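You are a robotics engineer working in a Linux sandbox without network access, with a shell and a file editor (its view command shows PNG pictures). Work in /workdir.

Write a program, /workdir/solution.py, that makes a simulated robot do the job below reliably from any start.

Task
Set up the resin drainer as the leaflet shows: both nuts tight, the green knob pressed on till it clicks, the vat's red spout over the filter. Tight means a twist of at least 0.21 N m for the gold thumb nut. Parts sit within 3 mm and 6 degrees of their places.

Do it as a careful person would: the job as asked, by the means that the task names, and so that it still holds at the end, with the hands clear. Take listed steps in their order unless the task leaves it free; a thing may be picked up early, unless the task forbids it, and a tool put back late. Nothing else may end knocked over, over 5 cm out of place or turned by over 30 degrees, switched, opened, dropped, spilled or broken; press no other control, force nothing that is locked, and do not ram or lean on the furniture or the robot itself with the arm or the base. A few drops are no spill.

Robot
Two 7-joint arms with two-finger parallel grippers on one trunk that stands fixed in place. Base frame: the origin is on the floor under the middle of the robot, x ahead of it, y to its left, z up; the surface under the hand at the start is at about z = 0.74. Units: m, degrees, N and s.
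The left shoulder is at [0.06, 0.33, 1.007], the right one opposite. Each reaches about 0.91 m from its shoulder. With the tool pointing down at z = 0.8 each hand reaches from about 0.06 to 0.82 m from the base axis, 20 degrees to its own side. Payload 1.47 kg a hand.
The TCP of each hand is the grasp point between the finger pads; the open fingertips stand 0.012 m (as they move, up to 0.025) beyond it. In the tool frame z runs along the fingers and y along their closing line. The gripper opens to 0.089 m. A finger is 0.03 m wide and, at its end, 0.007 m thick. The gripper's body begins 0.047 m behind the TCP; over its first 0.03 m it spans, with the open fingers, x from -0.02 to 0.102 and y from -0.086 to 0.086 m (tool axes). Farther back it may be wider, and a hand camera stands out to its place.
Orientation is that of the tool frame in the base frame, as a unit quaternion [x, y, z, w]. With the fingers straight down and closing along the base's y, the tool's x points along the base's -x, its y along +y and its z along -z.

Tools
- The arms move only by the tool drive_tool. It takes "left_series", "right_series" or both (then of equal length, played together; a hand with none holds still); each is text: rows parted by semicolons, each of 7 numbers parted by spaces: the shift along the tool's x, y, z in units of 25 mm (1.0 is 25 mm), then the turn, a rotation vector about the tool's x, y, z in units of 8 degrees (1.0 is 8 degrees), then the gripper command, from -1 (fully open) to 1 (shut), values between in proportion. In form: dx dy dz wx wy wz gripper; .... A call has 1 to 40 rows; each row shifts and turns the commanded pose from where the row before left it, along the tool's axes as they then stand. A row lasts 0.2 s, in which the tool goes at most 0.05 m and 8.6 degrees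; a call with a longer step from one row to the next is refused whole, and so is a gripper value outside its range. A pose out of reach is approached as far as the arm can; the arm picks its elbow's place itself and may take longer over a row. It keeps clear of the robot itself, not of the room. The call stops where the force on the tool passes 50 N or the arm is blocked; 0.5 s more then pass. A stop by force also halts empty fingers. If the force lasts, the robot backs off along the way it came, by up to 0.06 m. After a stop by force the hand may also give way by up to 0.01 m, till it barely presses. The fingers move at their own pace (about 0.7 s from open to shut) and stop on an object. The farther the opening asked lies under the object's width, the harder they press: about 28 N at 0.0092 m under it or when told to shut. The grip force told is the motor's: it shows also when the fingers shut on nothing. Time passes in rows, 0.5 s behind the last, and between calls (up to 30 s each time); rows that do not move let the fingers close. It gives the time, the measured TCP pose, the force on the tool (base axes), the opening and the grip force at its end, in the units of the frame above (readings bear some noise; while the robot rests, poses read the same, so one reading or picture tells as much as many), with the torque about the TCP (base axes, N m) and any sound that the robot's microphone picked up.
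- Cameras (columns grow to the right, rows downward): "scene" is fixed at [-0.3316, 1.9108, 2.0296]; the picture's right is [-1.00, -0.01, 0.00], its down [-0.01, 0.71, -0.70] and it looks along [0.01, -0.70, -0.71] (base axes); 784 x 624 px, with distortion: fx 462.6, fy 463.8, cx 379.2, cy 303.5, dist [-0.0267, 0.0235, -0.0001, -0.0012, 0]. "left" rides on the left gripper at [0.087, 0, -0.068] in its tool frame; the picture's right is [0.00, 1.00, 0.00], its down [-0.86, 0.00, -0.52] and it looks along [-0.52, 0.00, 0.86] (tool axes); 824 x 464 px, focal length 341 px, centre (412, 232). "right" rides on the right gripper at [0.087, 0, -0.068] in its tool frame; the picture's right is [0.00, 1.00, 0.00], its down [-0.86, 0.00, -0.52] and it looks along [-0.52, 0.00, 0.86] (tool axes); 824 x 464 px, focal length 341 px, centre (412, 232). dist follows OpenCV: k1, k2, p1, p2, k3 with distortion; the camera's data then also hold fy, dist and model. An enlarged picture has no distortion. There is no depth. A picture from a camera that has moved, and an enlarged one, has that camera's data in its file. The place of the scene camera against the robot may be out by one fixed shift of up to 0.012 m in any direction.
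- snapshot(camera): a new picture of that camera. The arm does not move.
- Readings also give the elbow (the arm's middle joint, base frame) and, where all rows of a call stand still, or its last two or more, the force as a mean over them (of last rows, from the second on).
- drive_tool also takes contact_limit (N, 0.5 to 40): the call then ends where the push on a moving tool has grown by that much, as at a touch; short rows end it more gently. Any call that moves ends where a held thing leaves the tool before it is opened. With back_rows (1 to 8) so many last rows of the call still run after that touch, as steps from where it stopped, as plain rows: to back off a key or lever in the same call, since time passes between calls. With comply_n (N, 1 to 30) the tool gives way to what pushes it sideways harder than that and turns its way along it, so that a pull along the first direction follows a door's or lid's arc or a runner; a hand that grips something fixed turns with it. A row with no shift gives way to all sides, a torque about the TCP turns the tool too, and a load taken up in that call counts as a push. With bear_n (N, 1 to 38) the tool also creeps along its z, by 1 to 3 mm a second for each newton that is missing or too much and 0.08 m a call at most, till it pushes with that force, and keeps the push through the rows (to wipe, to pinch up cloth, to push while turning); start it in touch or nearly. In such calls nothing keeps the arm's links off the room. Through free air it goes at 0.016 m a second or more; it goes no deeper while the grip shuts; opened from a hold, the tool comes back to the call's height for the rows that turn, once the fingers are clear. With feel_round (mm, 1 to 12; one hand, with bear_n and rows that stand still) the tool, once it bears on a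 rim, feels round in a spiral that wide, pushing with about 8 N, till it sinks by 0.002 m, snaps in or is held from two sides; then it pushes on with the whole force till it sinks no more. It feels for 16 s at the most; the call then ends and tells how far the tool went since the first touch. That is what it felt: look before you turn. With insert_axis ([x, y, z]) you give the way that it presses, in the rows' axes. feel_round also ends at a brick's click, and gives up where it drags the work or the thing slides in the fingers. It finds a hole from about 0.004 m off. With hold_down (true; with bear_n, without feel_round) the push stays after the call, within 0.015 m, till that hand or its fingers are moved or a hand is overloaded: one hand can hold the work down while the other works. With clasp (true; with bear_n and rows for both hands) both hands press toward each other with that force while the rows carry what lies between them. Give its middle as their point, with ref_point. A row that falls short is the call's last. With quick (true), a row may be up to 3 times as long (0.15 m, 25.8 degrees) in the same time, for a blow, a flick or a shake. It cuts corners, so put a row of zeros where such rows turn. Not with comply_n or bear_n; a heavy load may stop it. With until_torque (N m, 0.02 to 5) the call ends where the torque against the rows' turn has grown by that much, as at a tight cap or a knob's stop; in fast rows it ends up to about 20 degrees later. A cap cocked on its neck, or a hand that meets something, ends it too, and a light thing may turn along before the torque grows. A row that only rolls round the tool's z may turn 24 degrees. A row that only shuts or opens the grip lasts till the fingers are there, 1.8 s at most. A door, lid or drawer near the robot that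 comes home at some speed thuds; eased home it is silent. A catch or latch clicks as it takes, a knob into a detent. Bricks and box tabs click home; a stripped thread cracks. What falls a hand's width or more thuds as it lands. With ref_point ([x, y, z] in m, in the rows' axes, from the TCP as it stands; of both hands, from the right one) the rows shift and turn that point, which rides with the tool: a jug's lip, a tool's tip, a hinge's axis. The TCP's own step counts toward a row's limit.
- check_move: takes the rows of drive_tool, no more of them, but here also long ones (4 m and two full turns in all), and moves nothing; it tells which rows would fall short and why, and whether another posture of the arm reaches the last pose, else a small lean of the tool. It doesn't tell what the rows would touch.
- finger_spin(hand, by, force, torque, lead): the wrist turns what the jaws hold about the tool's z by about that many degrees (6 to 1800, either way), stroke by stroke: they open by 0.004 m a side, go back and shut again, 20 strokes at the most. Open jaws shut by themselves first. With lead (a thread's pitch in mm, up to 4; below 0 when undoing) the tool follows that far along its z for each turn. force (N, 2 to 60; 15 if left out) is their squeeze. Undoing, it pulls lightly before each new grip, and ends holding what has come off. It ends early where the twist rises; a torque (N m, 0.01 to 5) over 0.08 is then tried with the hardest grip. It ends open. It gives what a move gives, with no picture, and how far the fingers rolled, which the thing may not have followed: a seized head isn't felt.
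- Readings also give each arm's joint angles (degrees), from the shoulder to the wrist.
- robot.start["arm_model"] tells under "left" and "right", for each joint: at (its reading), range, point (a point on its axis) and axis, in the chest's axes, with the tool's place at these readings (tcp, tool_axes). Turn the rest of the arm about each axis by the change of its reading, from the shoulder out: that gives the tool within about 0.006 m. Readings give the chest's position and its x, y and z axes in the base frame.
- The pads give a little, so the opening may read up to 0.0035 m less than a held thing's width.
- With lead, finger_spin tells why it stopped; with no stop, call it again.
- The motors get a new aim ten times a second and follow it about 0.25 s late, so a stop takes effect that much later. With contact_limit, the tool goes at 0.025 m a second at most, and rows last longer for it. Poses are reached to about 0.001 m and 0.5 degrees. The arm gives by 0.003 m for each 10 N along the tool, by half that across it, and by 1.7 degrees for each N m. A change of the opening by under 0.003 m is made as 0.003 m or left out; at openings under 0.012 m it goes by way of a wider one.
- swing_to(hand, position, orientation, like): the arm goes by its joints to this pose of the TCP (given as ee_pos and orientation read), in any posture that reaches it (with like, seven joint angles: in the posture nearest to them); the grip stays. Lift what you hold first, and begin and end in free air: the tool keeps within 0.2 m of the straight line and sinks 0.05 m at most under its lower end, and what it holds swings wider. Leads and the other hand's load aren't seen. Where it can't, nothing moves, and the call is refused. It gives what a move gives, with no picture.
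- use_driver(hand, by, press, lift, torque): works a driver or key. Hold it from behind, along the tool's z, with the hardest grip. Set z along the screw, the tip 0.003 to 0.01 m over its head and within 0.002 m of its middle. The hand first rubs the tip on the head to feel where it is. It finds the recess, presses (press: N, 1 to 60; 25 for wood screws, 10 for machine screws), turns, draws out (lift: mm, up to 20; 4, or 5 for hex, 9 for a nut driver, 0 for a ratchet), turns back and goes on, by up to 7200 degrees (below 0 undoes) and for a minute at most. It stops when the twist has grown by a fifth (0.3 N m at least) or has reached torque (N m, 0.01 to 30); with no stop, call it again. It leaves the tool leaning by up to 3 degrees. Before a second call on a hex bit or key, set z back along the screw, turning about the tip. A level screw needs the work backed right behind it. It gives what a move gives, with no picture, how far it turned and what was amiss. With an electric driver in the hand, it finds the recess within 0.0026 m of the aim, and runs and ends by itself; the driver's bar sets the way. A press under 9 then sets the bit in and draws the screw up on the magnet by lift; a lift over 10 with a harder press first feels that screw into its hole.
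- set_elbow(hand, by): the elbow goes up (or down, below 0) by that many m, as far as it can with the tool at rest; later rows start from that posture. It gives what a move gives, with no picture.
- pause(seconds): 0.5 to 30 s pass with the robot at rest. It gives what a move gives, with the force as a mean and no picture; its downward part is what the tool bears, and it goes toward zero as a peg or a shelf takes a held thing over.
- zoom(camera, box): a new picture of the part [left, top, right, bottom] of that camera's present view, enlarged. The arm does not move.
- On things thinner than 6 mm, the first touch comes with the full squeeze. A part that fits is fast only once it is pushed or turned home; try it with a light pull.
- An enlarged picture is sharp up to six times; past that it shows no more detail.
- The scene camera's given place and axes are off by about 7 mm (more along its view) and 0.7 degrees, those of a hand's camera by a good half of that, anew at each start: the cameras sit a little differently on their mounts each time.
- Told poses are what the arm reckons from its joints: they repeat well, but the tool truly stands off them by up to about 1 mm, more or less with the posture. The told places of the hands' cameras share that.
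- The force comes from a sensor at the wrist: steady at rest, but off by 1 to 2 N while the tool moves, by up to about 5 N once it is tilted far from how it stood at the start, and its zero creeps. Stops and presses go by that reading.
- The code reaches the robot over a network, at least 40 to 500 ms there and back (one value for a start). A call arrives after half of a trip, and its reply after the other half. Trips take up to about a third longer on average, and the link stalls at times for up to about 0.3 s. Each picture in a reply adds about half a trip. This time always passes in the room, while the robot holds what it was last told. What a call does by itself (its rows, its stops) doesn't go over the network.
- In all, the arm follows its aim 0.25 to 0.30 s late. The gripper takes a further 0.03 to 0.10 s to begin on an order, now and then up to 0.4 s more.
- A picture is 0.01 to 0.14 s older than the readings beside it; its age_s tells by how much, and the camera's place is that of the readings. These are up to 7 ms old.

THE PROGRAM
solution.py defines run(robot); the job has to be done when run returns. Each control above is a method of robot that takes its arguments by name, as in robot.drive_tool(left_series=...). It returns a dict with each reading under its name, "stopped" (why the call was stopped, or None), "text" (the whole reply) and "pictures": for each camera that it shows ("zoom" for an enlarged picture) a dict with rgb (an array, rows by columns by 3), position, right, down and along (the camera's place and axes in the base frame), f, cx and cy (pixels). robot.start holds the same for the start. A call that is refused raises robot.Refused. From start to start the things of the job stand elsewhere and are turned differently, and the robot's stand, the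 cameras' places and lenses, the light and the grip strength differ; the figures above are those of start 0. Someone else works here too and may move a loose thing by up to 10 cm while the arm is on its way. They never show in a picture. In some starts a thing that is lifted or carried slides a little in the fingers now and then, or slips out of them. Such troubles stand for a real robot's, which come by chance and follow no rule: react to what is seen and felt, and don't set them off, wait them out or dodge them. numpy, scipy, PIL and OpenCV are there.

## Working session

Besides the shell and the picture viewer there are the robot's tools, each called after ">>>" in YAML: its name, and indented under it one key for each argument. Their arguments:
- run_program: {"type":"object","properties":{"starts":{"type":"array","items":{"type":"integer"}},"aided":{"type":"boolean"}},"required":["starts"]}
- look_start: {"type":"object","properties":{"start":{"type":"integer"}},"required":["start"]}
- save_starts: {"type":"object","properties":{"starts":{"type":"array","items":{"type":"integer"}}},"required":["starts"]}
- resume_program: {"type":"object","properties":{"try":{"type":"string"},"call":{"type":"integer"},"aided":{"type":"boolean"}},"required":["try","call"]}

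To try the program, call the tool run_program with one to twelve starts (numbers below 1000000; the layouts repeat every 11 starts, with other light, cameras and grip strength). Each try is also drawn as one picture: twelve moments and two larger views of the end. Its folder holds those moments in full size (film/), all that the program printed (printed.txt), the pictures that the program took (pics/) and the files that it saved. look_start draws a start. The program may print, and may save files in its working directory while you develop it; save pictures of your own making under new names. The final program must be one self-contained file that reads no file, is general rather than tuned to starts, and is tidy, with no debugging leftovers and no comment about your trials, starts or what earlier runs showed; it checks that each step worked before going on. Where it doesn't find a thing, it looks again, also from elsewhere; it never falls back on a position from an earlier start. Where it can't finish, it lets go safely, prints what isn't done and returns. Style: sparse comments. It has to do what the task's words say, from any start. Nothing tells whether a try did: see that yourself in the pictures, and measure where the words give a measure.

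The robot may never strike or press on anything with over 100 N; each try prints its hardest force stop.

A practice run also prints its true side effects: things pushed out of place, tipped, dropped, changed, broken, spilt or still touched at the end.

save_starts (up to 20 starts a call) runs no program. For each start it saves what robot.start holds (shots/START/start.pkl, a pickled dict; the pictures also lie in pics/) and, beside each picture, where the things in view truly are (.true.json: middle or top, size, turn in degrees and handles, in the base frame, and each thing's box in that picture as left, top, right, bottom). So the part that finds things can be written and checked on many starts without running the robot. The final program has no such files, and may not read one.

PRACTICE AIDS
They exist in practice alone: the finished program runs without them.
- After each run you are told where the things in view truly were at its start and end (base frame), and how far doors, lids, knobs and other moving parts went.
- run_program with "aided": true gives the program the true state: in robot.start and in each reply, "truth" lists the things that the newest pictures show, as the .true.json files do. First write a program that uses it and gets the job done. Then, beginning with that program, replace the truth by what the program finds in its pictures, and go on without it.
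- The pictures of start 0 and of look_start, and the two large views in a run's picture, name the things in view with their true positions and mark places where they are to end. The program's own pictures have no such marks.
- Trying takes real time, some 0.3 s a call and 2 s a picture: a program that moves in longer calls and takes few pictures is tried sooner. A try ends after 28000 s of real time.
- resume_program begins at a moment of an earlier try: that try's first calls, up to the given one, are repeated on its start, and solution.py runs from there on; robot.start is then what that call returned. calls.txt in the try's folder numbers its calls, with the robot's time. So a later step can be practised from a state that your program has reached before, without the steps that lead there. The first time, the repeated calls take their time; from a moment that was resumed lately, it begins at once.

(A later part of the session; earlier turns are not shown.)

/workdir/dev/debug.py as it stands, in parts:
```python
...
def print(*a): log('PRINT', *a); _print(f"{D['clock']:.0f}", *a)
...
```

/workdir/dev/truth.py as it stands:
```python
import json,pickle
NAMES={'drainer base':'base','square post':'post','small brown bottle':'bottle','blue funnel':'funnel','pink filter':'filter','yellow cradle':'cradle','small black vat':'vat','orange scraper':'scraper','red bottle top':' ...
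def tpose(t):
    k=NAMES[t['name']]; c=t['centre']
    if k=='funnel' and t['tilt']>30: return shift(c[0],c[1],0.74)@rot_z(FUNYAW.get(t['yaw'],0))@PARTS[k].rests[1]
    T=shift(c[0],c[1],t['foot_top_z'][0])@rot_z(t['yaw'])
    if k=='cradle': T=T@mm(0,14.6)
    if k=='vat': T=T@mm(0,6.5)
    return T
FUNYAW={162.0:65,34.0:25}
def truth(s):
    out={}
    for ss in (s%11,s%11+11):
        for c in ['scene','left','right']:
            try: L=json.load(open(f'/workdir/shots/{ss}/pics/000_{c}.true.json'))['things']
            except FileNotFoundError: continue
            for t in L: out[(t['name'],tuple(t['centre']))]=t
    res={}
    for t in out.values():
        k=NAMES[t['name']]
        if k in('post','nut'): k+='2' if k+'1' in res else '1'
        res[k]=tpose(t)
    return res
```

```bash
cd /workdir && python3 dev/lg.py 013_7 | cut -c1-130; python3 dev/lg.py 013_9 | cut -c1-130
```

```text
 22.4 > fetch cap l g0(0) 0.5+0.3=0.8 to [ 0.48 -0.07]
 69.5 < lower height -0.3 off [ 0.1 -0.2]
 72.1 < confirm cap seat d[0.3 0.2 0.6] 15.1deg
 72.1 > fetch scraper l g0(0) 0.3+0.5=0.8 to [ 0.44 -0.04]
 92.1 held v23 scraper [0.73 0.0] 288 d[ 1. 0.1 -2.5] 4.3deg T[0.6 1.6 2.5] tilt 3.9/2 yaw 0.3
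 100.4 < lower height 3.7 off [0.2 0.2]
 101.9 < lower height 3.4 off [ 0.8 -0. ]
 111.8 < lower height 3.8 off [0.7 0.2]
 113.3 < lower height 3.7 off [0.6 0.1]
 123.0 < lower height 3.4 off [-0.1 0.1]
 124.5 < lower height 3.4 off [-0. 0.]
 134.2 < lower height 3.3 off [0.5 0.4]
 135.9 < lower height 3.3 off [0.7 0.4]
 145.8 < lower height 3.2 off [-0.1 -0. ]
 147.4 < lower height 3.2 off [ 0.2 -0.1]
 157.0 < lower height 3.2 off [0. 1.]
 158.5 < lower height 3.0 off [0.6 0.6]
 168.1 < lower height 2.7 off [-0.7 -1. ]
 170.9 PRINT the scraper does not sit right; trying again
 170.9 > search ==== scraper
 172.5 > fetch bottle l g3(30) 1.5+0.4=1.9 to [ 0.55 -0.09]
 200.3 < lower height 1.9 off [ 0.2 -0.1]
 203.0 < confirm bottle seat d[0.2 0.2 0.5] 45.0deg
 203.0 > fetch spindle l g6(-45) 2.7+0.4=3.1 to [ 0.63 -0.14]
 232.3 < lower height -0.7 off [0.5 0.2]
 234.9 < confirm spindle seat d[0.6 0.2 0.1] 14.6deg
 234.9 > fetch funnel r g3(30) 2.0+0.5=2.5 to [ 0.55 -0.09]
 269.6 < lower height 1.3 off [-0.1 0.3]
 272.3 < confirm funnel seat d[-0.6 0.5 0.4] 0.2deg
 272.3 > fetch roll l g2(-15) 1.1+0.4=1.4 to [ 0.63 -0.14]
 283.7 refit v64 roll False [0.85] 409 tint 0.05 0.00 22 d[0. 0. 0.] 0.0deg T[-0.3 -0.6 0. ]
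 285.2 held v65 roll [0.48 0.16] 310 d[-2.1 -0.1 0.3] 1.5deg T[-3.1 0.3 -0.8] tilt 1.5/0
 291.9 refit v67 spindle None [] 214 tint 0.00 0.00 0 d[0. 0. 0.] 0.0deg T[-0.1 -0.5 -0.3] tilt 0.2/0
 296.3 < lower height 114.1 off [-0.1 -0.9]
 298.1 < lower height 106.0 off [-1.1 -1.4]
 300.1 held v68 roll [0.92 0.09] 370 d[ 0.9 0.5 -5.3] 10.6deg T[-0.3 -1.1 2.1] tilt 10.4/10
 302.1 refit v69 spindle None [] 359 tint 0.00 0.00 0 d[0. 0. 0.] 0.0deg T[-2.3 1.6 -0.5] tilt 1.4/0
 306.5 < lower height 116.3 off [ 0.5 -0.7]
 314.8 < lower height 0.9 off [ 1.3 -2.5]
 318.2 < confirm roll seat d[-1.8 1.1 0.7] 14.9deg
 318.2 > fetch filter l g0(0) 0.3+0.8=1.2 to [ 0.55 -0.09]
 342.9 < lower height -0.2 off [-0.2 -0.2]
 345.6 < confirm filter seat d[-0.2 0.1 0.1] 60.0deg
 345.6 > fetch knob l g6(-45) 2.3+0.3=2.7 to [ 0.63 -0.14]
 364.2 held v83 knob [0.0 0.0] 225 d[-0.5 -1.6 -0.4] 1.0deg T[-0.8 -1.2 -0.4] tilt 1.4/1
 364.2 refit v83 spindle None [] 225 tint 0.00 0.00 0 d[0. 0. 0.] 0.0deg T[-4.7 1.6 -0.5] tilt 0.3/0
 366.3 refit v84 spindle None [] 216 tint 0.00 0.00 0 d[0. 0. 0.] 0.0deg T[-4.7 1.6 -0.5] tilt 0.3/0
 369.6 < lower height 10.7 off [ 0.1 -0.3]
 372.6 refit v86 spindle None [] 223 tint 0.00 0.00 0 d[0. 0. 0.] 0.0deg T[-3.4 0.8 -0.5] tilt 0.3/0
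 376.8 < lower height 10.4 off [ 0.8 -1.3]
 379.7 refit v88 spindle None [] 215 tint 0.00 0.00 0 d[0. 0. 0.] 0.0deg T[-1.2 -0.9 -0.5] tilt 0.3/0
 384.7 < lower height 0.9 off [ 0.6 -1. ]
 387.5 < confirm knob seat d[-0. -0.3 -0.3] 15.1deg
 404.1 #295 drive r 20 {26} p [ 633.9 -138.1 930. ] F [0.9 -0.5 0.8] w 0.0 21.4 STOP16 HEARD snap
 405.6 < confirm knob seat d[ 0.5 -0.4 -1.9] 15.2deg
 405.6 > fetch post1 l g0(0) 0.4+0.3=0.7 to [0.5 0.02]
 433.4 < lower height 0.3 off [0.5 0.3]
 436.3 < confirm post1 seat d[ 0.7 0.9 -1.4] 89.7deg
 436.3 > fetch post2 l g2(-15) 0.8+0.7=1.5 to [ 0.67 -0.07]
 459.3 < lower height -0.3 off [0.5 0. ]
 462.2 < confirm post2 seat d[-0.8 -0. -1. ] 0.8deg
 462.2 > fetch cradle r g7(0) 0.5+0.8=1.3 to [ 0.58 -0.02]
 492.0 < lower height 1.5 off [0.4 0.3]
 494.6 < confirm cradle seat d[ 0.4 -0.3 1.1] 0.5deg
 494.6 > fetch nut1 r g0(0) 0.4+0.3=0.7 to [0.5 0.02]
 518.4 < lower height -0.6 off [ 0.7 -0.4]
 521.3 < confirm nut1 seat d[-0.2 0.9 8.6] 118.2deg
 521.3 < wrench ('right' 0 np.float64(300.0))
 613.5 < tighten (np.float64(-7.1528972068697385) np.float64(0.6003835905609365))
 616.1 > fetch nut2 r g1(15) 0.9+0.3=1.2 to [ 0.67 -0.06]
 633.7 refit v136 post2 None [] 178 tint 0.00 0.00 0 d[0. 0. 0.] 0.0deg T[-0.1 0.6 0.5] yaw -0.2
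 637.1 < lower height 5.5 off [0.3 0.4]
 640.0 refit v138 post2 None [] 173 tint 0.00 0.00 0 d[0. 0. 0.] 0.0deg T[-0.5 0.4 0.5] tilt 0.2/0 yaw -0.4
 643.1 < lower height 6.0 off [-0.2 0.4]
 646.1 refit v140 post2 None [] 173 tint 0.00 0.00 0 d[0. 0. 0.] 0.0deg T[-0.5 0.4 0.5] tilt 0.2/0 yaw -0.4
 650.5 < lower height 0.3 off [ 0.1 -0.2]
 653.2 < confirm nut2 seat d[ 0.4 -2.1 6.9] 88.2deg
 653.2 < wrench ('right' 0 np.float64(300.0))
 754.5 < tighten (np.float64(-31.348283130022594) np.float64(0.31713314863933256))
 757.3 > fetch vat r g3(0) 1.0+0.3=1.4 to [ 0.59 -0.02]
 782.9 < lower height 0.5 off [-0.3 -0.1]
 787.5 < confirm vat seat d[-0.5 0.4 0.9] 0.8deg
 789.8 PRINT The drainer is set up.
 789.8 real 1238 cpu 52 calls 562 pics 158
 22.8 > fetch cap l g0(0) 0.3+0.3=0.6 to [ 0.39 -0.12]
 77.0 < lower height -0.1 off [-0.7 0.1]
 79.9 < confirm cap seat d[-0.8 0.4 0.1] 15.5deg
 79.9 > fetch scraper l g0(0) 0.3+0.5=0.7 to [ 0.34 -0.09]
 106.1 < lower height 0.1 off [0.4 0. ]
 109.2 < confirm scraper seat d[ 0.5 -1.8 3. ] 179.4deg
 109.2 > fetch bottle r g0(0) 0.6+0.5=1.1 to [ 0.46 -0.12]
 136.8 < lower height 0.5 off [0.2 0.2]
 139.7 < confirm bottle seat d[0.4 0.7 0.9] 89.9deg
 139.7 > fetch spindle r g4(-30) 1.5+0.5=2.0 to [ 0.55 -0.14]
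 164.0 < lower height 0.3 off [ 0.8 -0.2]
 166.9 < confirm spindle seat d[ 0.4 -0.6 -0. ] 15.1deg
 166.9 > fetch funnel l g0(0) 0.7+0.3=1.1 to [ 0.46 -0.12]
 177.7 refit v40 funnel False [0.08] 384 tint 0.00 0.86 49 d[0. 0. 0.] 0.0deg T[-42.5 -31. 7.6] tilt 0.0/65
 181.4 PRINT the funnel is not where it was; trying again
 181.4 > fetch funnel l g5(45) 2.0+0.4=2.4 to [ 0.46 -0.12]
 190.7 held v44 funnel [0.98 0.0] 302 d[ 1.1 -1. -1.9] 2.8deg T[-0.2 3.7 1.5] tilt 62.5/64
 204.3 < lower height 17.2 off [-0.2 -0.5]
 211.1 < lower height 17.9 off [-0.3 -0.5]
 220.1 < lower height 2.1 off [0.3 0.3]
 223.2 < confirm funnel seat d[0.9 0.1 0.7] 59.8deg
 223.2 > fetch roll l g2(-15) 1.5+0.4=1.8 to [ 0.55 -0.14]
 235.0 refit v54 roll False [0.87] 440 tint 0.14 0.00 22 d[0. 0. 0.] 0.0deg T[0.1 2.2 0. ]
 246.1 held v57 roll [0.7 0.16] 247 d[-3.4 0.4 7.3] 1.8deg T[-0.4 3.4 -8.9] tilt 1.8/1
 246.1 refit v57 spindle None [] 247 tint 0.00 0.00 0 d[0. 0. 0.] 0.0deg T[ 0.1 0.2 -0.5] tilt 0.2/0
 248.9 held v58 roll [0.51 0.04] 248 d[-3.8 -1.5 5.8] 0.6deg T[ 0.1 6.2 -15.1] tilt 0.8/1
 248.9 refit v58 spindle None [] 248 tint 0.00 0.00 0 d[0. 0. 0.] 0.0deg T[ 0.1 0.2 -0.5] tilt 0.2/0
 258.6 < lower height 99.9 off [ 0.1 -0.3]
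 260.3 < lower height 100.5 off [ 0.9 -0. ]
 262.6 held v60 roll [0.0 0.0] 349 d[-1.7 -0.1 -0.6] 2.4deg T[ -0.2 6.4 -15.1] tilt 2.4/5
 264.5 refit v61 spindle None [] 288 tint 0.00 0.00 0 d[0. 0. 0.] 0.0deg T[ 0.6 -0.6 -0.5] tilt 0.2/0
 270.1 < lower height 100.6 off [ 0.3 -0.3]
 271.8 < lower height 100.0 off [ 1.7 -1. ]
 274.1 held v62 roll [0.0 0.0] 350 d[-1.9 -0.1 -0.8] 2.6deg T[ -0.2 5.5 -15.2] tilt 2.4/5
 275.9 refit v63 spindle None [] 316 tint 0.00 0.00 0 d[0. 0. 0.] 0.0deg T[ 0.7 -0.8 -0.5] tilt 0.2/0
 281.5 < lower height 100.4 off [ 0.5 -0.7]
 283.2 < lower height 99.2 off [ 0.9 -0.4]
 285.6 held v64 roll [0.29 0.2] 339 d[-1.9 -0. -1.2] 2.8deg T[ 0.7 4.8 -14.6] tilt 2.8/5
 287.6 held v65 roll [0.74 0.35] 315 d[ 2.4 0.4 -3.6] 1.8deg T[ 1.7 3.6 -11.3] tilt 2.0/2
 287.6 refit v65 spindle None [] 315 tint 0.00 0.00 0 d[0. 0. 0.] 0.0deg T[ 1.2 -0.7 -0.5] tilt 0.2/0
 294.1 < lower height 105.0 off [-0.6 -0.9]
 295.8 < lower height 104.8 off [ 0.2 -1.2]
 299.9 refit v67 spindle None [] 336 tint 0.00 0.00 0 d[0. 0. 0.] 0.0deg T[ 1.5 -0.4 -0.5] tilt 0.2/0
 305.8 < lower height 100.8 off [ 0.2 -0.4]
 314.4 < lower height -10.3 off [-1.3 0.6]
 317.3 < confirm roll seat d[-0.8 0.5 -0. ] 75.0deg
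 317.3 > fetch filter l g0(0) 0.3+0.8=1.1 to [ 0.46 -0.12]
 345.3 < lower height 0.2 off [-0.1 -0.4]
 348.8 < confirm filter seat d[-0.3 -0.1 0.1] 14.8deg
 348.8 > fetch knob l g4(-30) 1.6+0.3=1.9 to [ 0.56 -0.14]
 371.9 held v81 knob [0.93 0.83] 314 d[-2. -0.7 -0.3] 1.3deg T[ 2.9 0.9 -0.3] tilt 0.9/1
 371.9 refit v81 spindle None [] 314 tint 0.00 0.00 0 d[0. 0. 0.] 0.0deg T[ 0.7 1.6 -0.5] tilt 0.2/0
 377.0 < lower height 0.6 off [ 0.7 -0.9]
 380.1 < confirm knob seat d[-0.2 -0. 1.2] 30.0deg
 397.9 #258 drive r 20 {26} p [ 558. -141.6 929.7] F [-0.1 0.7 0.1] w 0.0 15.8 STOP15 HEARD snap
 399.5 < confirm knob seat d[ 0.7 -1.1 -1.2] 30.1deg
 399.5 > fetch post1 l g0(0) 0.5+0.3=0.8 to [ 0.39 -0.02]
 431.0 < lower height -0.4 off [ 0.2 -1.5]
 434.1 < confirm post1 seat d[ 0.6 0.6 -2.4] 89.8deg
 434.1 > fetch post2 l g0(0) 0.9+0.3=1.2 to [ 0.57 -0.07]
 461.7 < lower height -0.3 off [-0. -1.]
 464.9 < confirm post2 seat d[-0.2 0.2 -1.1] 90.0deg
 464.9 > fetch cradle r g7(0) 0.5+0.7=1.2 to [ 0.48 -0.04]
 477.5 refit v102 cradle False [0.76] 358 tint 0.24 0.00 27 d[0. 0. 0.] 0.0deg T[-0.5 1.3 0.1] yaw -0.4
 485.1 held v104 cradle [0.0 0.0] 344 d[ 1.7 -0.2 -0.4] 0.2deg T[-0.6 1.3 0.4] tilt 0.2/0 yaw -0.4
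 493.0 < lower height 1.3 off [-0.1 -0.4]
 496.0 < confirm cradle seat d[-0.2 -0.3 1.1] 0.3deg
 496.0 > fetch nut1 r g0(0) 0.3+0.2=0.6 to [ 0.39 -0.02]
 523.2 < lower height -0.3 off [0.7 0.7]
 527.5 < confirm nut1 seat d[-0. 0.7 8.6] 30.4deg
 527.5 < wrench ('right' 0 np.float64(255.0)) [2s]
 548.2 refit v117 cradle False [0.92] 143 tint 0.16 0.00 16 d[0. 0. 0.] 0.0deg T[-0.5 1. 0.7] tilt 0.1/0 yaw 0.5
 560.1 refit v118 cradle False [0.91] 135 tint 0.17 0.00 15 d[0. 0. 0.] 0.0deg T[-0.5 1. 0.7] tilt 0.1/0 yaw 0.5
 572.0 refit v119 cradle False [0.88] 132 tint 0.15 0.00 14 d[0. 0. 0.] 0.0deg T[-0.5 1. 0.7] tilt 0.1/0 yaw 0.5
 583.7 refit v120 cradle False [0.95] 135 tint 0.18 0.00 12 d[0. 0. 0.] 0.0deg T[-0.5 0. 0.7] tilt 0.1/0 yaw 0.5
 595.0 refit v121 cradle False [0.93] 129 tint 0.21 0.00 14 d[0. 0. 0.] 0.0deg T[-0.5 0. 0.7] tilt 0.1/0 yaw 0.5
 607.0 refit v122 cradle False [0.92] 126 tint 0.19 0.00 12 d[0. 0. 0.] 0.0deg T[-0.5 0. 0.7] tilt 0.1/0 yaw 0.5
 619.0 refit v123 cradle False [0.9] 124 tint 0.11 0.00 11 d[0. 0. 0.] 0.0deg T[-0.5 0. 0.7] tilt 0.1/0 yaw 0.5
 630.5 refit v124 cradle False [0.91] 124 tint 0.11 0.00 10 d[0. 0. 0.] 0.0deg T[-0.5 0. 0.7] tilt 0.1/0 yaw 0.5
 643.0 < tighten (np.float64(-23.41177442819037) np.float64(0.3501933439390838))
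 645.9 > fetch nut2 r g2(-15) 0.9+0.3=1.2 to [ 0.57 -0.07]
 670.9 < lower height -0.3 off [-0.1 0.1]
 674.0 < confirm nut2 seat d[-0.6 -0. 7.6] 60.8deg
 674.0 < wrench ('right' 0 np.float64(300.0))
 785.9 < tighten (np.float64(-27.44259191110848) np.float64(0.3294596148843868))
 788.8 > fetch vat r g70(25) 1.4+0.3=1.7 to [ 0.48 -0.04]
 818.6 < lower height 1.0 off [ 0.2 -0.2]
 823.7 < confirm vat seat d[ 0.6 -0.1 1.3] 0.3deg
 826.2 PRINT The drainer is set up.
 826.2 real 1294 cpu 56 calls 527 pics 149
```

```bash
cd /workdir && cat dev/mont.py; python3 dev/mont.py 2 780 runs/013_start4/v05[234]_*.jpg runs/013_start9/v05[678]_*.jpg; ls runs/013_start4/pics | head -5; ls runs/013_start4/pics | wc -l; cat dev/load.py
```

```text
import sys
from PIL import Image, ImageDraw
def mont(files,out,cols=3,w=550,crop=None):
    ims=[]
    for f in files:
        im=Image.open(f).convert('RGB')
        if crop: im=im.crop(crop)
        im=im.resize((w,int(im.size[1]*w/im.size[0])),Image.LANCZOS)
        ImageDraw.Draw(im).text((3,3),f.split('/')[-1][:-4],fill=(255,255,0)); ims.append(im)
    h=max(i.size[1] for i in ims)
    m=Image.new('RGB',(w*cols,h*((len(ims)+cols-1)//cols)))
    for i,im in enumerate(ims): m.paste(im,(w*(i%cols),h*(i//cols)))
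    m.save(out)
if __name__=='__main__':
    crop=None; a=sys.argv[1:]
    if a[0]=='sq': crop=(180,0,644,464); a=a[1:]
    mont(a[2:],'/tmp/m.png',int(a[0]),int(a[1]),crop)
000_left.json
000_left.png
000_right.json
000_right.png
000_scene.json
358
import glob,sys,pickle,time
for _f in sorted(glob.glob('/workdir/src/[a-y]_*.py')): exec(compile(open(_f).read(),_f,'exec'))
np.set_printoptions(precision=3,suppress=True,linewidth=170)
def savei(n,im): cv2.imwrite(n,np.ascontiguousarray(im[...,::-1]))
def start(s): return pickle.load(open(f'/workdir/shots/{s}/start.pkl','rb'))
exec(open('/workdir/dev/truth.py').read())
L0={h:Lens() for h in HANDS}
def lview(f,lens=None):
    d=pickle.load(open(f,'rb')); t=d['told']
    if lens is None:
        lens=Lens(); lens.mount=d['mount']; lens.green=d.get('green',np.log(np.array([95,125,100.])).astype('f4'))
    v=View(dict(rgb=d['rgb'],position=t[:3,3],right=t[:3,0],down=t[:3,1],along=t[:3,2],f=d['f'],cx=d['centre'][0]+.5,cy=d['centre'][1]+.5),lens,d['tool'],d['opening'],d.get('arm',np.zeros((0,4)))); v.hand=d['hand']; v.opening=d['opening']
    return v
def overlay(v,bodies,box=None,k=3,gain=1.4):
    box=box or (0,0,824,464); im=cv2.resize(np.clip(v.rgb[box[1]:box[3],box[0]:box[2]]*gain,0,255).astype('u1'),None,fx=k,fy=k,interpolation=cv2.INTER_CUBIC)
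    for i,(m,p) in enumerate(bodies):
        o=Outline(v,m,p,bodies[:i]+bodies[i+1:],150)
        for u in (v.project(apply(p,o.local))[0]-box[:2]+.5)*k-.5: cv2.circle(im,(int(round(u[0])),int(round(u[1]))),1 if k>1.2 else 0,(255,255,0) if i%2 else (0,255,255),-1)
    return im
def tposes(L):
    res={}
    for t in L:
        k=NAMES[t['name']]
        if k in('post','nut'): k+='2' if k+'1' in res else '1'
        res[k]=tpose(t)
    return res
def survey(s,run='011'):
    d=pickle.load(open(f'/workdir/runs/{run}_start{s}/survey.pkl','rb')); lens={h:Lens() for h in HANDS}; vs=[]; seen={}
    for v in d['views']:
        h=v['hand']; st=v['state']
        vs.append(View(v['pic'],lens[h],frame(st[h+'_ee_pos'],Rotation.from_quat(st[h+'_orientation']).as_matrix()),st[h+'_opening'],armb(d['start'],st,other(h)))); vs[-1].hand=h
        for t in st.get('truth',[]): seen[(t['name'],tuple(np.round(np.array(t['centre'])*50)))]=t
    return vs,tposes(seen.values())
CC=dict(bench=(0,90,0),blue=(0,0,255),lime=(120,255,0),pink=(255,100,255),red=(255,0,0),orange=(255,128,0),yellow=(255,255,0),wood=(170,120,70),grey=(128,128,128))
def classes(v):
    im=sum(v.colour([n])[...,None]*np.array(c) for n,c in CC.items())
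    k=v.colour(['black'])[...,None]; w=v.colour(['white'])[...,None]
    return (im*(1-k)*(1-w)+255*w).astype('u1')

def armb(s0,st,h):
    chest=frame(s0["chest position"], np.array(s0["chest axes"]).T); links=Chain(s0['arm_model'][h],chest).links(st[h+'_joint angles'])
    return np.concatenate([arm_balls(links),carried(links[3],gripper_balls(WIDEST))])
```

View /tmp/m.png

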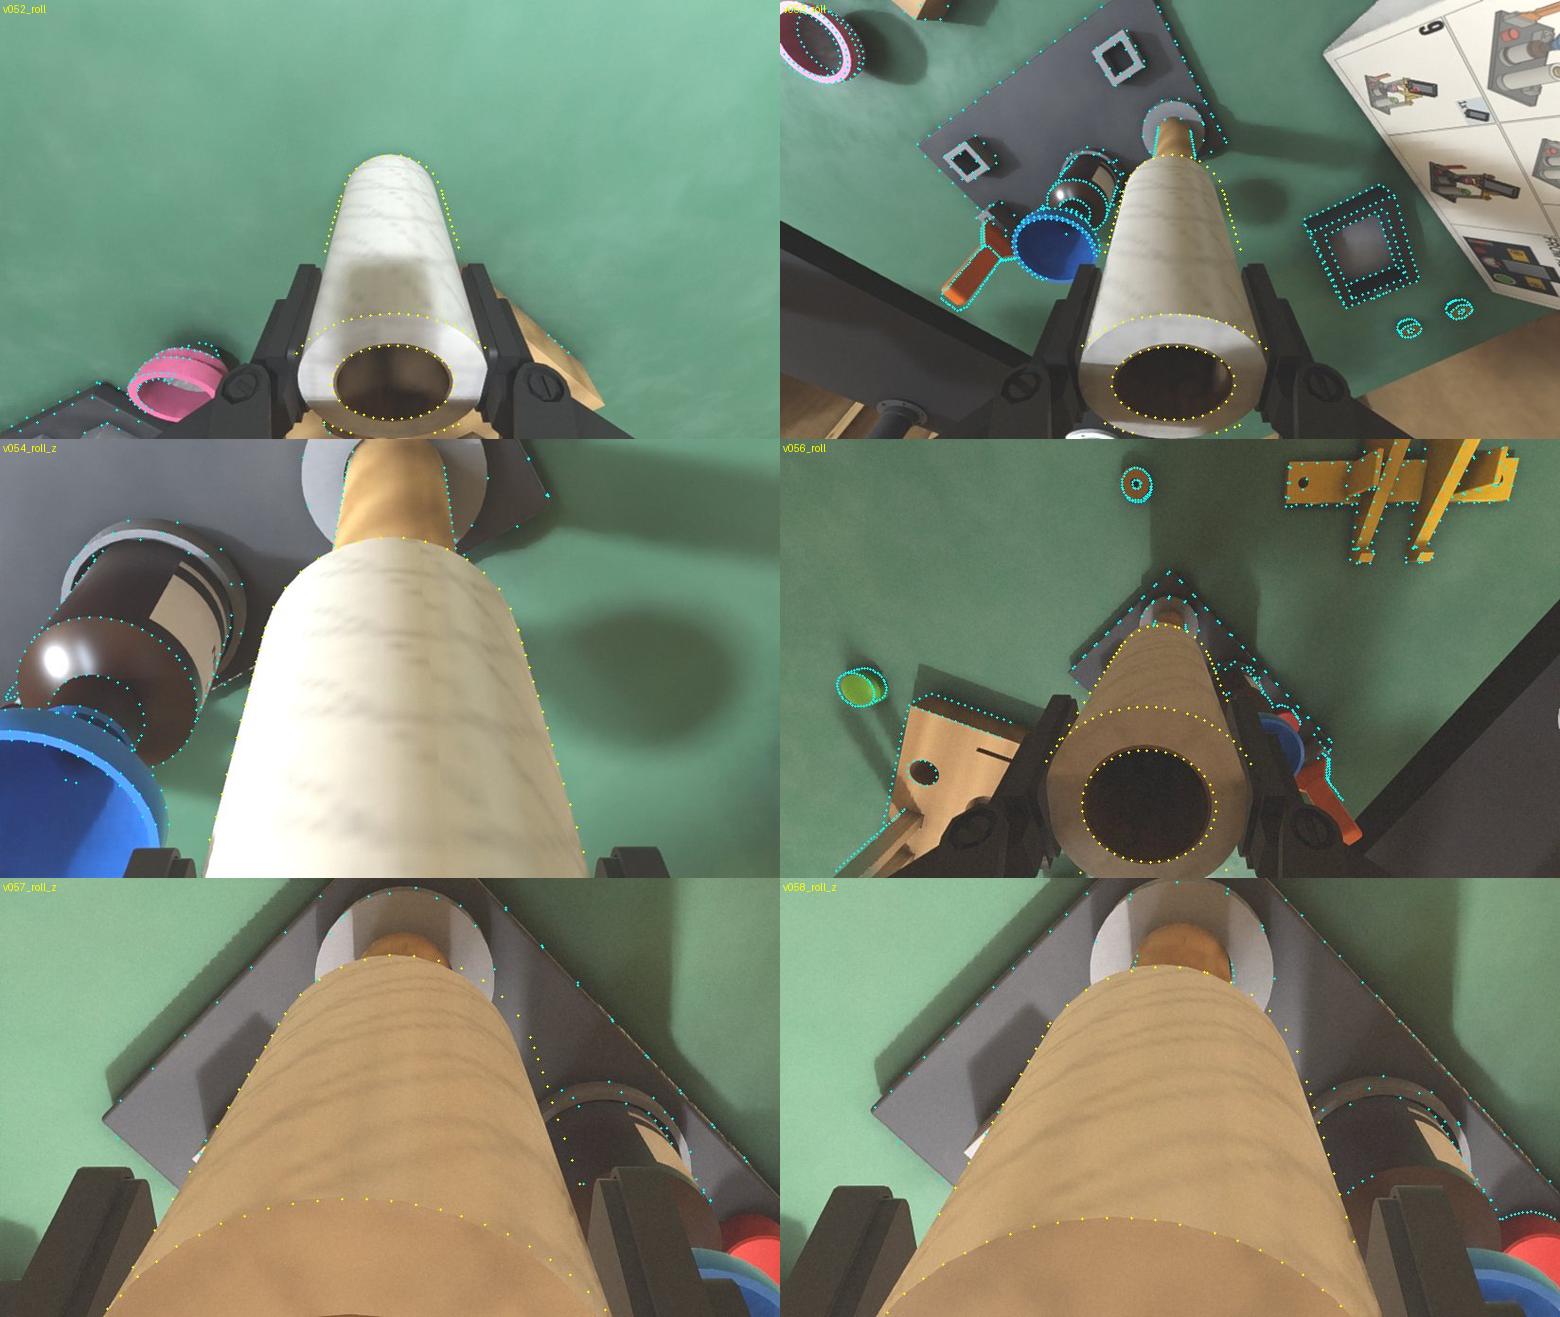

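```bash
cd /workdir && cat src/e_view.py src/c_shape.py
```

```text
# ---------------------------------------------------------------- pictures and edge fitting

# Each colour is a stretch in (log R/G, log B/G), counted from the bench's green.
HUES = {"bench": ((-0.08, -0.04), (0.05, 0.04)), "blue": ((-0.1, 0.45), (-0.2, 0.9)),
        "lime": ((-0.05, -0.38), (-0.12, -0.9)), "pink": ((0.58, 0.32), (1.0, 0.48)),
        "red": ((0.8, 0.13), (1.5, 0.05)), "orange": ((0.8, -0.1), (0.95, -0.7)),
        "yellow": ((0.45, -0.5), (0.48, -1.2)), "wood": ((0.42, -0.08), (0.58, -0.24)),
        "grey": ((0.26, 0.2), (0.4, 0.08))}


def hue_table():
    grid = np.stack(np.meshgrid(*[np.arange(-100, 100) / 50] * 2, indexing="ij"), -1)
    likeness = {}
    for name, ends in HUES.items():
        a, b = np.array(ends)
        share = np.clip((grid - a) @ (b - a) / ((b - a) ** 2).sum(), 0, 1)[..., None]
        likeness[name] = np.exp(-np.linalg.norm(grid - a - share * (b - a), axis=-1) / 0.03)
    total = sum(likeness.values())
    return {name: (value / total).astype(np.float32).ravel() for name, value in likeness.items()}


HUE_TABLE = hue_table()


class Lens:
    """What is learnt about a hand camera: how it truly sits, and how it renders the bench."""

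    def __init__(self):
        self.mount, self.green = np.eye(4), None


class View:
    """One picture of a hand camera."""

    def __init__(self, picture, lens, tool, opening, arm):
        self.lens, self.tool, self.arm = lens, tool, arm
        self.told = frame(picture["position"], Rotation.from_matrix(np.column_stack(
            [picture["right"], picture["down"], picture["along"]])).as_matrix())
        self.f, self.centre = picture["f"], np.array([picture["cx"], picture["cy"]]) - 0.5
        self.picture, self.rgb = picture, picture["rgb"]
        self.size = np.array(self.rgb.shape[1::-1])
        smooth = cv2.GaussianBlur(self.rgb.astype(np.float32), (0, 0), 0.8)
        tone = np.sqrt(smooth + 8.0)
        self.tone = 2.0 * tone - 1.3 * tone.mean(2, keepdims=True)
        self.screens = [(finger_mesh(opening, 1.5), tool)]
        logs = np.log(cv2.GaussianBlur(smooth, (0, 0), 0.8) + 6.0)
        if lens.green is None:
            uv = self.project(np.mgrid[0.25:1:40j, -0.45:0.45:40j, BENCH:BENCH:1j].reshape(3, -1).T)[0]
            seen = logs[tuple(uv[self.inside(uv)].astype(int).T[::-1])]
            greenness = seen[:, 1] - seen[:, 0]
            lens.green = np.median(seen[greenness > np.percentile(greenness, 50)], axis=0)
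        logs -= lens.green
        cell = np.clip((logs[..., ::2] - logs[..., 1:2]) * 50 + 100.5, 0, 199).astype(np.uint16)
        self.hue, self.light = cell[..., 0] * 200 + cell[..., 1], logs[..., 1].astype(np.float16)

    @property
    def camera(self):
        return self.told @ self.lens.mount

    def colour(self, names, where=...):
        """How much each pixel looks like one of the colours."""
        hue, light = self.hue[where], self.light[where].astype(np.float32)
        likeness = [HUE_TABLE[name][hue] for name in names if name in HUES]
        if "black" in names:
            likeness.append(np.clip((-0.55 - light) / 0.2, 0, 1) * (1 - HUE_TABLE["bench"][hue]))
        if "white" in names:
            likeness.append(np.clip((light + 0.25) / 0.2, 0, 1) * HUE_TABLE["grey"][hue])
        return np.minimum(sum(likeness), 1)

    def project(self, points):
        camera = self.camera
        local = (points - camera[:3, 3]) @ camera[:3, :3]
        return self.f * local[..., :2] / np.maximum(local[..., 2:], 1e-3) + self.centre, local[..., 2]

    def inside(self, uv, border=0):
        return ((uv >= border) & (uv <= self.size - 1 - border)).all(-1)

    def faces(self, mesh, pose):
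        uv, depth = self.project(apply(pose, mesh.points))
        return (depth > 0.03).any() and (uv.max(0) > 0).all() and (uv.min(0) < self.size).all()

    def eye(self, pose):
        return (inverse(pose) @ self.camera)[:3, 3]

    def shaded(self, points, balls):
        """Which points (rows) lie behind which balls (columns)."""
        eye = self.camera[:3, 3]
        rays, centres = points - eye, balls[:, :3] - eye
        along = unit(rays) @ centres.T
        return (((centres ** 2).sum(1) - along ** 2 < balls[:, 3] ** 2) & (along > -balls[:, 3])
                & (along - balls[:, 3] < np.linalg.norm(rays, axis=1)[:, None]))

    def hidden(self, points, bodies):
        """Which points lie behind the robot or one of the (mesh, pose) bodies."""
        uv, depth = self.project(points)
        out, bodies = self.shaded(points, self.arm).any(1), self.screens + bodies
        bounds = np.array([[*apply(pose, mesh.middle[None])[0], mesh.radius] for mesh, pose in bodies])
        for k in np.flatnonzero(self.shaded(points, bounds).any(0)):
            mesh, pose = bodies[k]
            t, z = self.project(apply(pose, mesh.facing(self.eye(pose))[0]))
            t, z = t[z.min(1) > 0.005], z[z.min(1) > 0.005]
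            if not len(t):
                continue
            near = np.flatnonzero(~out & ((uv >= t.min((0, 1))) & (uv <= t.max((0, 1)))).all(1))
            corners = np.concatenate([t, np.ones((len(t), 3, 1))], 2)
            flat = np.abs(np.linalg.det(corners)) < 1e-3
            if not len(near) or flat.all():
                continue
            weights = np.linalg.inv(corners[~flat]).transpose(2, 1, 0).astype(np.float32)
            w = np.column_stack([uv[near], np.ones(len(near))]).astype(np.float32) @ weights
            i, j = np.nonzero(w.min(0) >= 0)
            surface = 1 / (w[:, i, j].T / z[~flat][j]).sum(1)
            out[near[i[surface < depth[near[i]] - 0.002]]] = True
        return out

    def cover(self, bodies, balls=()):
        """A mask of the bodies and balls, a little wide."""
        mask = np.zeros(self.hue.shape, np.uint8)
        for mesh, pose in bodies:
            t, z = self.project(apply(pose, mesh.facing(self.eye(pose))[0]))
            for corners in t[z.min(1) > 0.005].round().astype(np.int32):
                cv2.fillConvexPoly(mask, corners, 1)
        for ball in balls:
            uv, depth = self.project(ball[:3])
            if depth > ball[3]:
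                cv2.circle(mask, (int(uv[0]), int(uv[1])), int(1.2 * self.f * ball[3] / depth), 1, -1)
        return cv2.dilate(mask, np.ones((7, 7), np.uint8)).astype(np.float32)

    def plan(self, image, z, corner, cell, shape):
        """The image as it lies on the level z: rows along x, columns along y."""
        camera = self.camera
        lens = np.array([[self.f, 0, self.centre[0]], [0, self.f, self.centre[1]], [0, 0, 1]])
        warp = lens @ camera[:3, :3].T @ np.column_stack([Y * cell, X * cell, [*corner, z] - camera[:3, 3]])
        ahead = warp[2, 0] * np.arange(shape[1]) + warp[2, 1] * np.arange(shape[0])[:, None] + warp[2, 2] > 0.03
        flat = cv2.warpPerspective(image, warp, shape[::-1], flags=cv2.INTER_LINEAR | cv2.WARP_INVERSE_MAP)
        return flat * ahead[..., None]

    def sample(self, image, uv):
        uv = uv.astype(np.float32)
        return cv2.remap(image, uv[..., 0], uv[..., 1], cv2.INTER_LINEAR, borderMode=cv2.BORDER_REPLICATE)


class Outline:
    """Points on the edges that a body shows in a view, and the contrast met across each."""

    def __init__(self, view, mesh, pose, others, count=400):
        self.view = view
        shown = mesh.facing(view.eye(pose))[1]
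        uv, depth = view.project(apply(pose, mesh.edges[shown]))
        length = np.linalg.norm(uv[:, 1] - uv[:, 0], axis=1) * (depth.min(1) > 0.03)
        total = np.concatenate([[0], np.cumsum(length)])
        marks = np.arange(1.0, total[-1], max(3.0, total[-1] / count / 2))
        k = np.searchsorted(total, marks) - 1
        self.edge, self.share = shown[k], ((marks - total[k]) / length[k])[:, None]
        self.along = unit(uv[k, 1] - uv[k, 0])
        self.local = mesh.edges[self.edge, 0] * (1 - self.share) + mesh.edges[self.edge, 1] * self.share
        world = apply(pose, self.local)
        keep = view.inside(view.project(world)[0], 4) & ~view.hidden(world, [(mesh, pose), *others])
        self.portion = keep.mean() if len(keep) else 0.0
        self.edge, self.share, self.along, self.local = (
            v[keep] for v in (self.edge, self.share, self.along, self.local))
        self.across = self.along[:, ::-1] * [1, -1]

    def scan(self, pose, reach):
        """Read the contrast up to reach (m) to both sides of the edges at this pose."""
        view, camera = self.view, self.view.camera
        self.world = apply(pose, self.local)
        uv, depth = view.project(self.world)
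        self.scale = view.f / np.maximum(depth, 0.03)
        self.pixels = int(np.clip(reach * np.median(self.scale), 3, 70))
        steps = np.arange(-self.pixels - 1, self.pixels + 2)[:, None]
        line = uv[:, None] + steps * self.across[:, None]
        profile = sum(view.sample(view.tone, line + s * self.along[:, None]) for s in (-1.5, 0, 1.5)) / 3
        self.contrast = np.linalg.norm(profile[:, 2:] - profile[:, :-2], axis=2) * view.inside(line[:, 1:-1], 1)
        tilt = -(self.across * (uv - view.centre)).sum(1) / view.f
        self.slope = np.column_stack([self.across, tilt]) @ camera[:3, :3].T * self.scale[:, None]

    def jacobian(self, origin):
        """Pixels across each edge per shift and turn of the body about origin."""
        return np.hstack([self.slope, np.cross(self.world - origin, self.slope)])

    def merit(self):
        """How much of an edge there is at each offset."""
        c = self.contrast
        ridge = c - 0.7 * cv2.blur(c, (9, 1))
        return np.sqrt(np.clip(ridge / 1.2, 0, 1)).astype(np.float32)

    def nearest(self):
        """Offset (pixels) of the best edge near each point, and a weight for it."""
        c, rows = self.contrast, np.arange(len(self.contrast))
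        offsets = np.arange(1, c.shape[1] - 1) - self.pixels
        peak = (c[:, 1:-1] >= c[:, :-2]) & (c[:, 1:-1] > c[:, 2:])
        score = peak * np.sqrt(c[:, 1:-1]) * np.exp(-(offsets / self.pixels) ** 2)
        k = score.argmax(1)
        a, b, d = c[rows, k], c[rows, k + 1], c[rows, k + 2]
        found = offsets[k] + np.clip(0.5 * (a - d) / np.minimum(a - 2 * b + d, -1e-6), -0.5, 0.5)
        return found, np.clip((b - 0.2) / 0.5, 0, 1) * peak[rows, k]


# ---------------------------------------------------------------- shapes (built in mm, kept in m)

def loop(outline, z):
    outline = np.asarray(outline, float)
    return np.column_stack([outline, np.full(len(outline), z)])


def oblong(dx, dy):
    return np.array([[1, 1], [-1, 1], [-1, -1], [1, -1]]) * [dx / 2, dy / 2]


def lathe(*profile, at=(0, 0), sides=36):
    """Surface through (radius, z) points, listed outward and upward from the underside."""
    a = np.arange(sides) * 2 * np.pi / sides
    return np.array([loop(r * np.column_stack([np.cos(a), np.sin(a)]) + at, z) for r, z in profile])


def stack(*profile, at=(0, 0)):
    """The same through (dx, dy, z) rectangles."""
    return np.array([loop(oblong(dx, dy) + at, z) for dx, dy, z in profile])


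def bar(*profile):
    """The same through (dx, dy, corner radius, z) rounded rectangles."""
    a = np.radians(np.arange(4)[:, None] * 90 + np.linspace(0, 90, 4))
    arcs = np.stack([np.cos(a), np.sin(a)], -1)
    return np.array([loop((oblong(dx - 2 * r, dy - 2 * r)[:, None] + r * arcs).reshape(-1, 2), z)
                     for dx, dy, r, z in profile])


def prism(outline, low, high):
    middle = np.zeros_like(outline, float) + np.mean(outline, axis=0)
    return np.array([loop(middle, low), loop(outline, low), loop(outline, high), loop(middle, high)])


def brick(dx, dy, low, high, at=(0, 0)):
    return prism(oblong(dx, dy) + at, low, high)


def slab(outline_yz, x, thickness):
    return np.roll(prism(np.array(outline_yz, float), x - thickness / 2, x + thickness / 2), 1, axis=2)


class Mesh:
    """Triangles to hide things with, and the edges that may show in a picture."""

    def __init__(self, *pieces):
        triangles, edges, sides = [], [], []
        for a in pieces:
            a = a / 1000.0
            b = np.roll(a, -1, axis=1)
            normal = unit(np.cross(b[1:] - a[:-1], a[1:] - b[:-1]))
            triangles += [np.stack([a[:-1], b[:-1], b[1:]], 2), np.stack([a[:-1], b[1:], a[1:]], 2)]
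            edges += [np.stack([a[1:-1], b[1:-1]], 2), np.stack([a[:-1], a[1:]], 2)]
            sides += [np.stack([normal[:-1], normal[1:]], 2), np.stack([np.roll(normal, 1, axis=1), normal], 2)]
        triangles, self.edges, self.sides = (np.concatenate([v.reshape(-1, *v.shape[2:]) for v in group])
                                             for group in (triangles, edges, sides))
        normals = np.cross(triangles[:, 1] - triangles[:, 0], triangles[:, 2] - triangles[:, 0])
        areas = np.linalg.norm(normals, axis=1)
        self.triangles, self.normals, self.areas = triangles[areas > 1e-9], unit(normals[areas > 1e-9]), areas[areas > 1e-9]
        self.sharp = (self.sides[:, 0] * self.sides[:, 1]).sum(1) < 0.75
        self.points = np.unique(self.triangles.reshape(-1, 3).round(5), axis=0)
        self.middle = (self.points.min(0) + self.points.max(0)) / 2
        self.radius = np.linalg.norm(self.points - self.middle, axis=1).max()

    def facing(self, eye):
        """Triangles that face the eye and edges that show to it."""
        front = ((eye - self.edges[:, :1]) * self.sides).sum(2) > 0
        shown = (front[:, 0] != front[:, 1]) | (self.sharp & front[:, 0])
        return self.triangles[((eye - self.triangles[:, 0]) * self.normals).sum(1) > 0], np.flatnonzero(shown)

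    def scatter(self, count):
        """Points spread evenly over the surface, and their normals."""
        k = np.arange(count) + 0.5
        i = np.searchsorted(np.cumsum(self.areas) / self.areas.sum(), k / count)
        u, v = np.sqrt(k * 0.7548777 % 1)[:, None], (k * 0.5698403 % 1)[:, None]
        t = self.triangles[i]
        return t[:, 0] * (1 - u) + t[:, 1] * u * (1 - v) + t[:, 2] * u * v, self.normals[i]


class Wire(Mesh):
    """Bare lines, for an outline that is always seen from the same place."""

    def __init__(self, *lines):
        super().__init__(*[np.array([line, line], float) + [[[0, 0, 0]], [[0.1, 0, 0]]] for line in lines])
        self.edges = np.concatenate([np.stack([line[:-1], line[1:]], 1) for line in lines]) / 1000

    def facing(self, eye):
        return self.triangles[:0], np.arange(len(self.edges))


def fingertip(opening):
    """How far the fingertips stand beyond the TCP."""
    return 0.055 * np.sqrt(1 - ((opening - 0.018) / 0.11) ** 2) - 0.030


def finger_mesh(opening, grow=0.0):
    w, tip, pieces = opening * 500, fingertip(opening) * 1000, []
    for s in (1, -1):
        pieces += [brick(30 + 2 * grow, 7 + 2 * grow, tip - 42, tip + grow, (0, s * (w + 3.5))),
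                   brick(30 + 2 * grow, 14 + 2 * grow, tip - 42, tip - 10 + grow, (0, s * (w + 7))),
                   brick(30 + 2 * grow, 28 + 2 * grow, tip - 64, tip - 42 + grow, (0, s * (w + 11)))]
    return Mesh(*pieces)
```

```bash
cd /workdir && cat dev/truth.py; ls shots | tr '\n' ' '; ls runs/013_start4/pics | sed -n 8,20p; python3 - <<'E'
import pickle,glob,json,collections
d=pickle.load(open('runs/013_start4/v053.pkl','rb'))
for t in d['truth'][:16]: print(t)
S=collections.defaultdict(set)
for f in glob.glob('shots/*/pics/*.true.json'):
    L=json.load(open(f)); L=L if isinstance(L,list) else L.get('things',L)
    for t in L: S[t['name']].add(tuple(t['size']))
for k,v in S.items(): print(k,len(v),sorted(v)[:4])
E
```

```text
import json,pickle
NAMES={'drainer base':'base','square post':'post','small brown bottle':'bottle','blue funnel':'funnel','pink filter':'filter','yellow cradle':'cradle','small black vat':'vat','orange scraper':'scraper','red bottle top':'cap','wooden spindle':'spindle','short paper roll':'roll','gold thumb nut':'nut','green knob':'knob','wooden parts block':'block','leaflet':'leaflet'}
def tpose(t):
    k=NAMES[t['name']]; c=t['centre']
    if k=='funnel' and t['tilt']>30: return shift(c[0],c[1],0.74)@rot_z(FUNYAW.get(t['yaw'],0))@PARTS[k].rests[1]
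    T=shift(c[0],c[1],t['foot_top_z'][0])@rot_z(t['yaw'])
    if k=='cradle': T=T@mm(0,14.6)
    if k=='vat': T=T@mm(0,6.5)
    return T
FUNYAW={162.0:65,34.0:25}
def truth(s):
    out={}
    for ss in (s%11,s%11+11):
        for c in ['scene','left','right']:
            try: L=json.load(open(f'/workdir/shots/{ss}/pics/000_{c}.true.json'))['things']
            except FileNotFoundError: continue
            for t in L: out[(t['name'],tuple(t['centre']))]=t
    res={}
    for t in out.values():
        k=NAMES[t['name']]
        if k in('post','nut'): k+='2' if k+'1' in res else '1'
        res[k]=tpose(t)
    return res
0 1 10 11 12 13 14 15 16 17 18 19 2 3 4 5 6 7 8 9 003_left.png
007_right.json
007_right.png
010_right.json
010_right.png
012_right.json
012_right.png
014_right.json
014_right.png
018_left.json
018_left.png
020_left.json
020_left.png
{'name': 'drainer base', 'centre': [0.55, 0.09, 0.761], 'size': [0.28, 0.16, 0.042], 'yaw': -14.0, 'tilt': 0, 'foot_top_z': [0.74, 0.782]}
{'name': 'square post', 'centre': [0.673, 0.455, 0.837], 'size': [0.02, 0.02, 0.183], 'yaw': -90.0, 'tilt': 0, 'foot_top_z': [0.746, 0.929]}
{'name': 'square post', 'centre': [0.673, 0.39, 0.837], 'size': [0.02, 0.02, 0.183], 'yaw': -90.0, 'tilt': 0, 'foot_top_z': [0.746, 0.929]}
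{'name': 'small brown bottle', 'centre': [0.54, 0.051, 0.804], 'size': [0.054, 0.054, 0.1], 'yaw': -1.0, 'tilt': 0, 'foot_top_z': [0.754, 0.854]}
{'name': 'blue funnel', 'centre': [0.54, 0.05, 0.863], 'size': [0.06, 0.06, 0.055], 'yaw': 130.0, 'tilt': 0, 'foot_top_z': [0.836, 0.891]}
{'name': 'pink filter', 'centre': [0.476, 0.292, 0.759], 'size': [0.06, 0.06, 0.038], 'yaw': -96.0, 'tilt': 0, 'foot_top_z': [0.74, 0.778]}
{'name': 'yellow cradle', 'centre': [0.43, -0.165, 0.769], 'size': [0.214, 0.119, 0.059], 'yaw': 71.0, 'tilt': 0, 'foot_top_z': [0.74, 0.799]}
{'name': 'small black vat', 'centre': [0.698, -0.252, 0.754], 'size': [0.092, 0.153, 0.028], 'yaw': -13.0, 'tilt': 0, 'foot_top_z': [0.74, 0.768]}
{'name': 'orange scraper', 'centre': [0.426, 0.08, 0.816], 'size': [0.013, 0.05, 0.124], 'yaw': 165.0, 'tilt': 0, 'foot_top_z': [0.754, 0.878]}
{'name': 'red bottle top', 'centre': [0.469, 0.052, 0.781], 'size': [0.033, 0.033, 0.019], 'yaw': -90.0, 'tilt': 90, 'foot_top_z': [0.762, 0.801]}
{'name': 'wooden spindle', 'centre': [0.637, 0.026, 0.826], 'size': [0.032, 0.032, 0.143], 'yaw': -112.0, 'tilt': 0, 'foot_top_z': [0.754, 0.897]}
{'name': 'short paper roll', 'centre': [0.637, 0.028, 0.971], 'size': [0.058, 0.058, 0.11], 'yaw': 85.0, 'tilt': 1, 'foot_top_z': [0.915, 1.026]}
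{'name': 'gold thumb nut', 'centre': [0.747, -0.44, 0.747], 'size': [0.028, 0.028, 0.015], 'yaw': 163.0, 'tilt': 0, 'foot_top_z': [0.74, 0.755]}
{'name': 'gold thumb nut', 'centre': [0.68, -0.428, 0.747], 'size': [0.028, 0.028, 0.015], 'yaw': -151.0, 'tilt': 0, 'foot_top_z': [0.74, 0.755]}
{'name': 'leaflet', 'centre': [0.884, -0.23, 0.873], 'size': [0.42, 0.193, 0.265], 'yaw': -88.0, 'tilt': 0, 'foot_top_z': [0.74, 1.005]}
{'name': 'wooden parts block', 'centre': [0.628, 0.365, 0.757], 'size': [0.25, 0.15, 0.034], 'yaw': -90.0, 'tilt': 0, 'foot_top_z': [0.74, 0.774]}
drainer base 1 [(0.28, 0.16, 0.042)]
square post 1 [(0.02, 0.02, 0.183)]
small brown bottle 1 [(0.054, 0.054, 0.1)]
blue funnel 1 [(0.06, 0.06, 0.055)]
pink filter 1 [(0.06, 0.06, 0.038)]
yellow cradle 1 [(0.214, 0.119, 0.059)]
small black vat 1 [(0.092, 0.153, 0.028)]
orange scraper 1 [(0.013, 0.05, 0.124)]
red bottle top 1 [(0.033, 0.033, 0.019)]
wooden spindle 1 [(0.032, 0.032, 0.143)]
short paper roll 1 [(0.058, 0.058, 0.11)]
gold thumb nut 1 [(0.028, 0.028, 0.015)]
green knob 1 [(0.042, 0.042, 0.019)]
wooden parts block 1 [(0.25, 0.15, 0.034)]
leaflet 1 [(0.42, 0.193, 0.265)]
```

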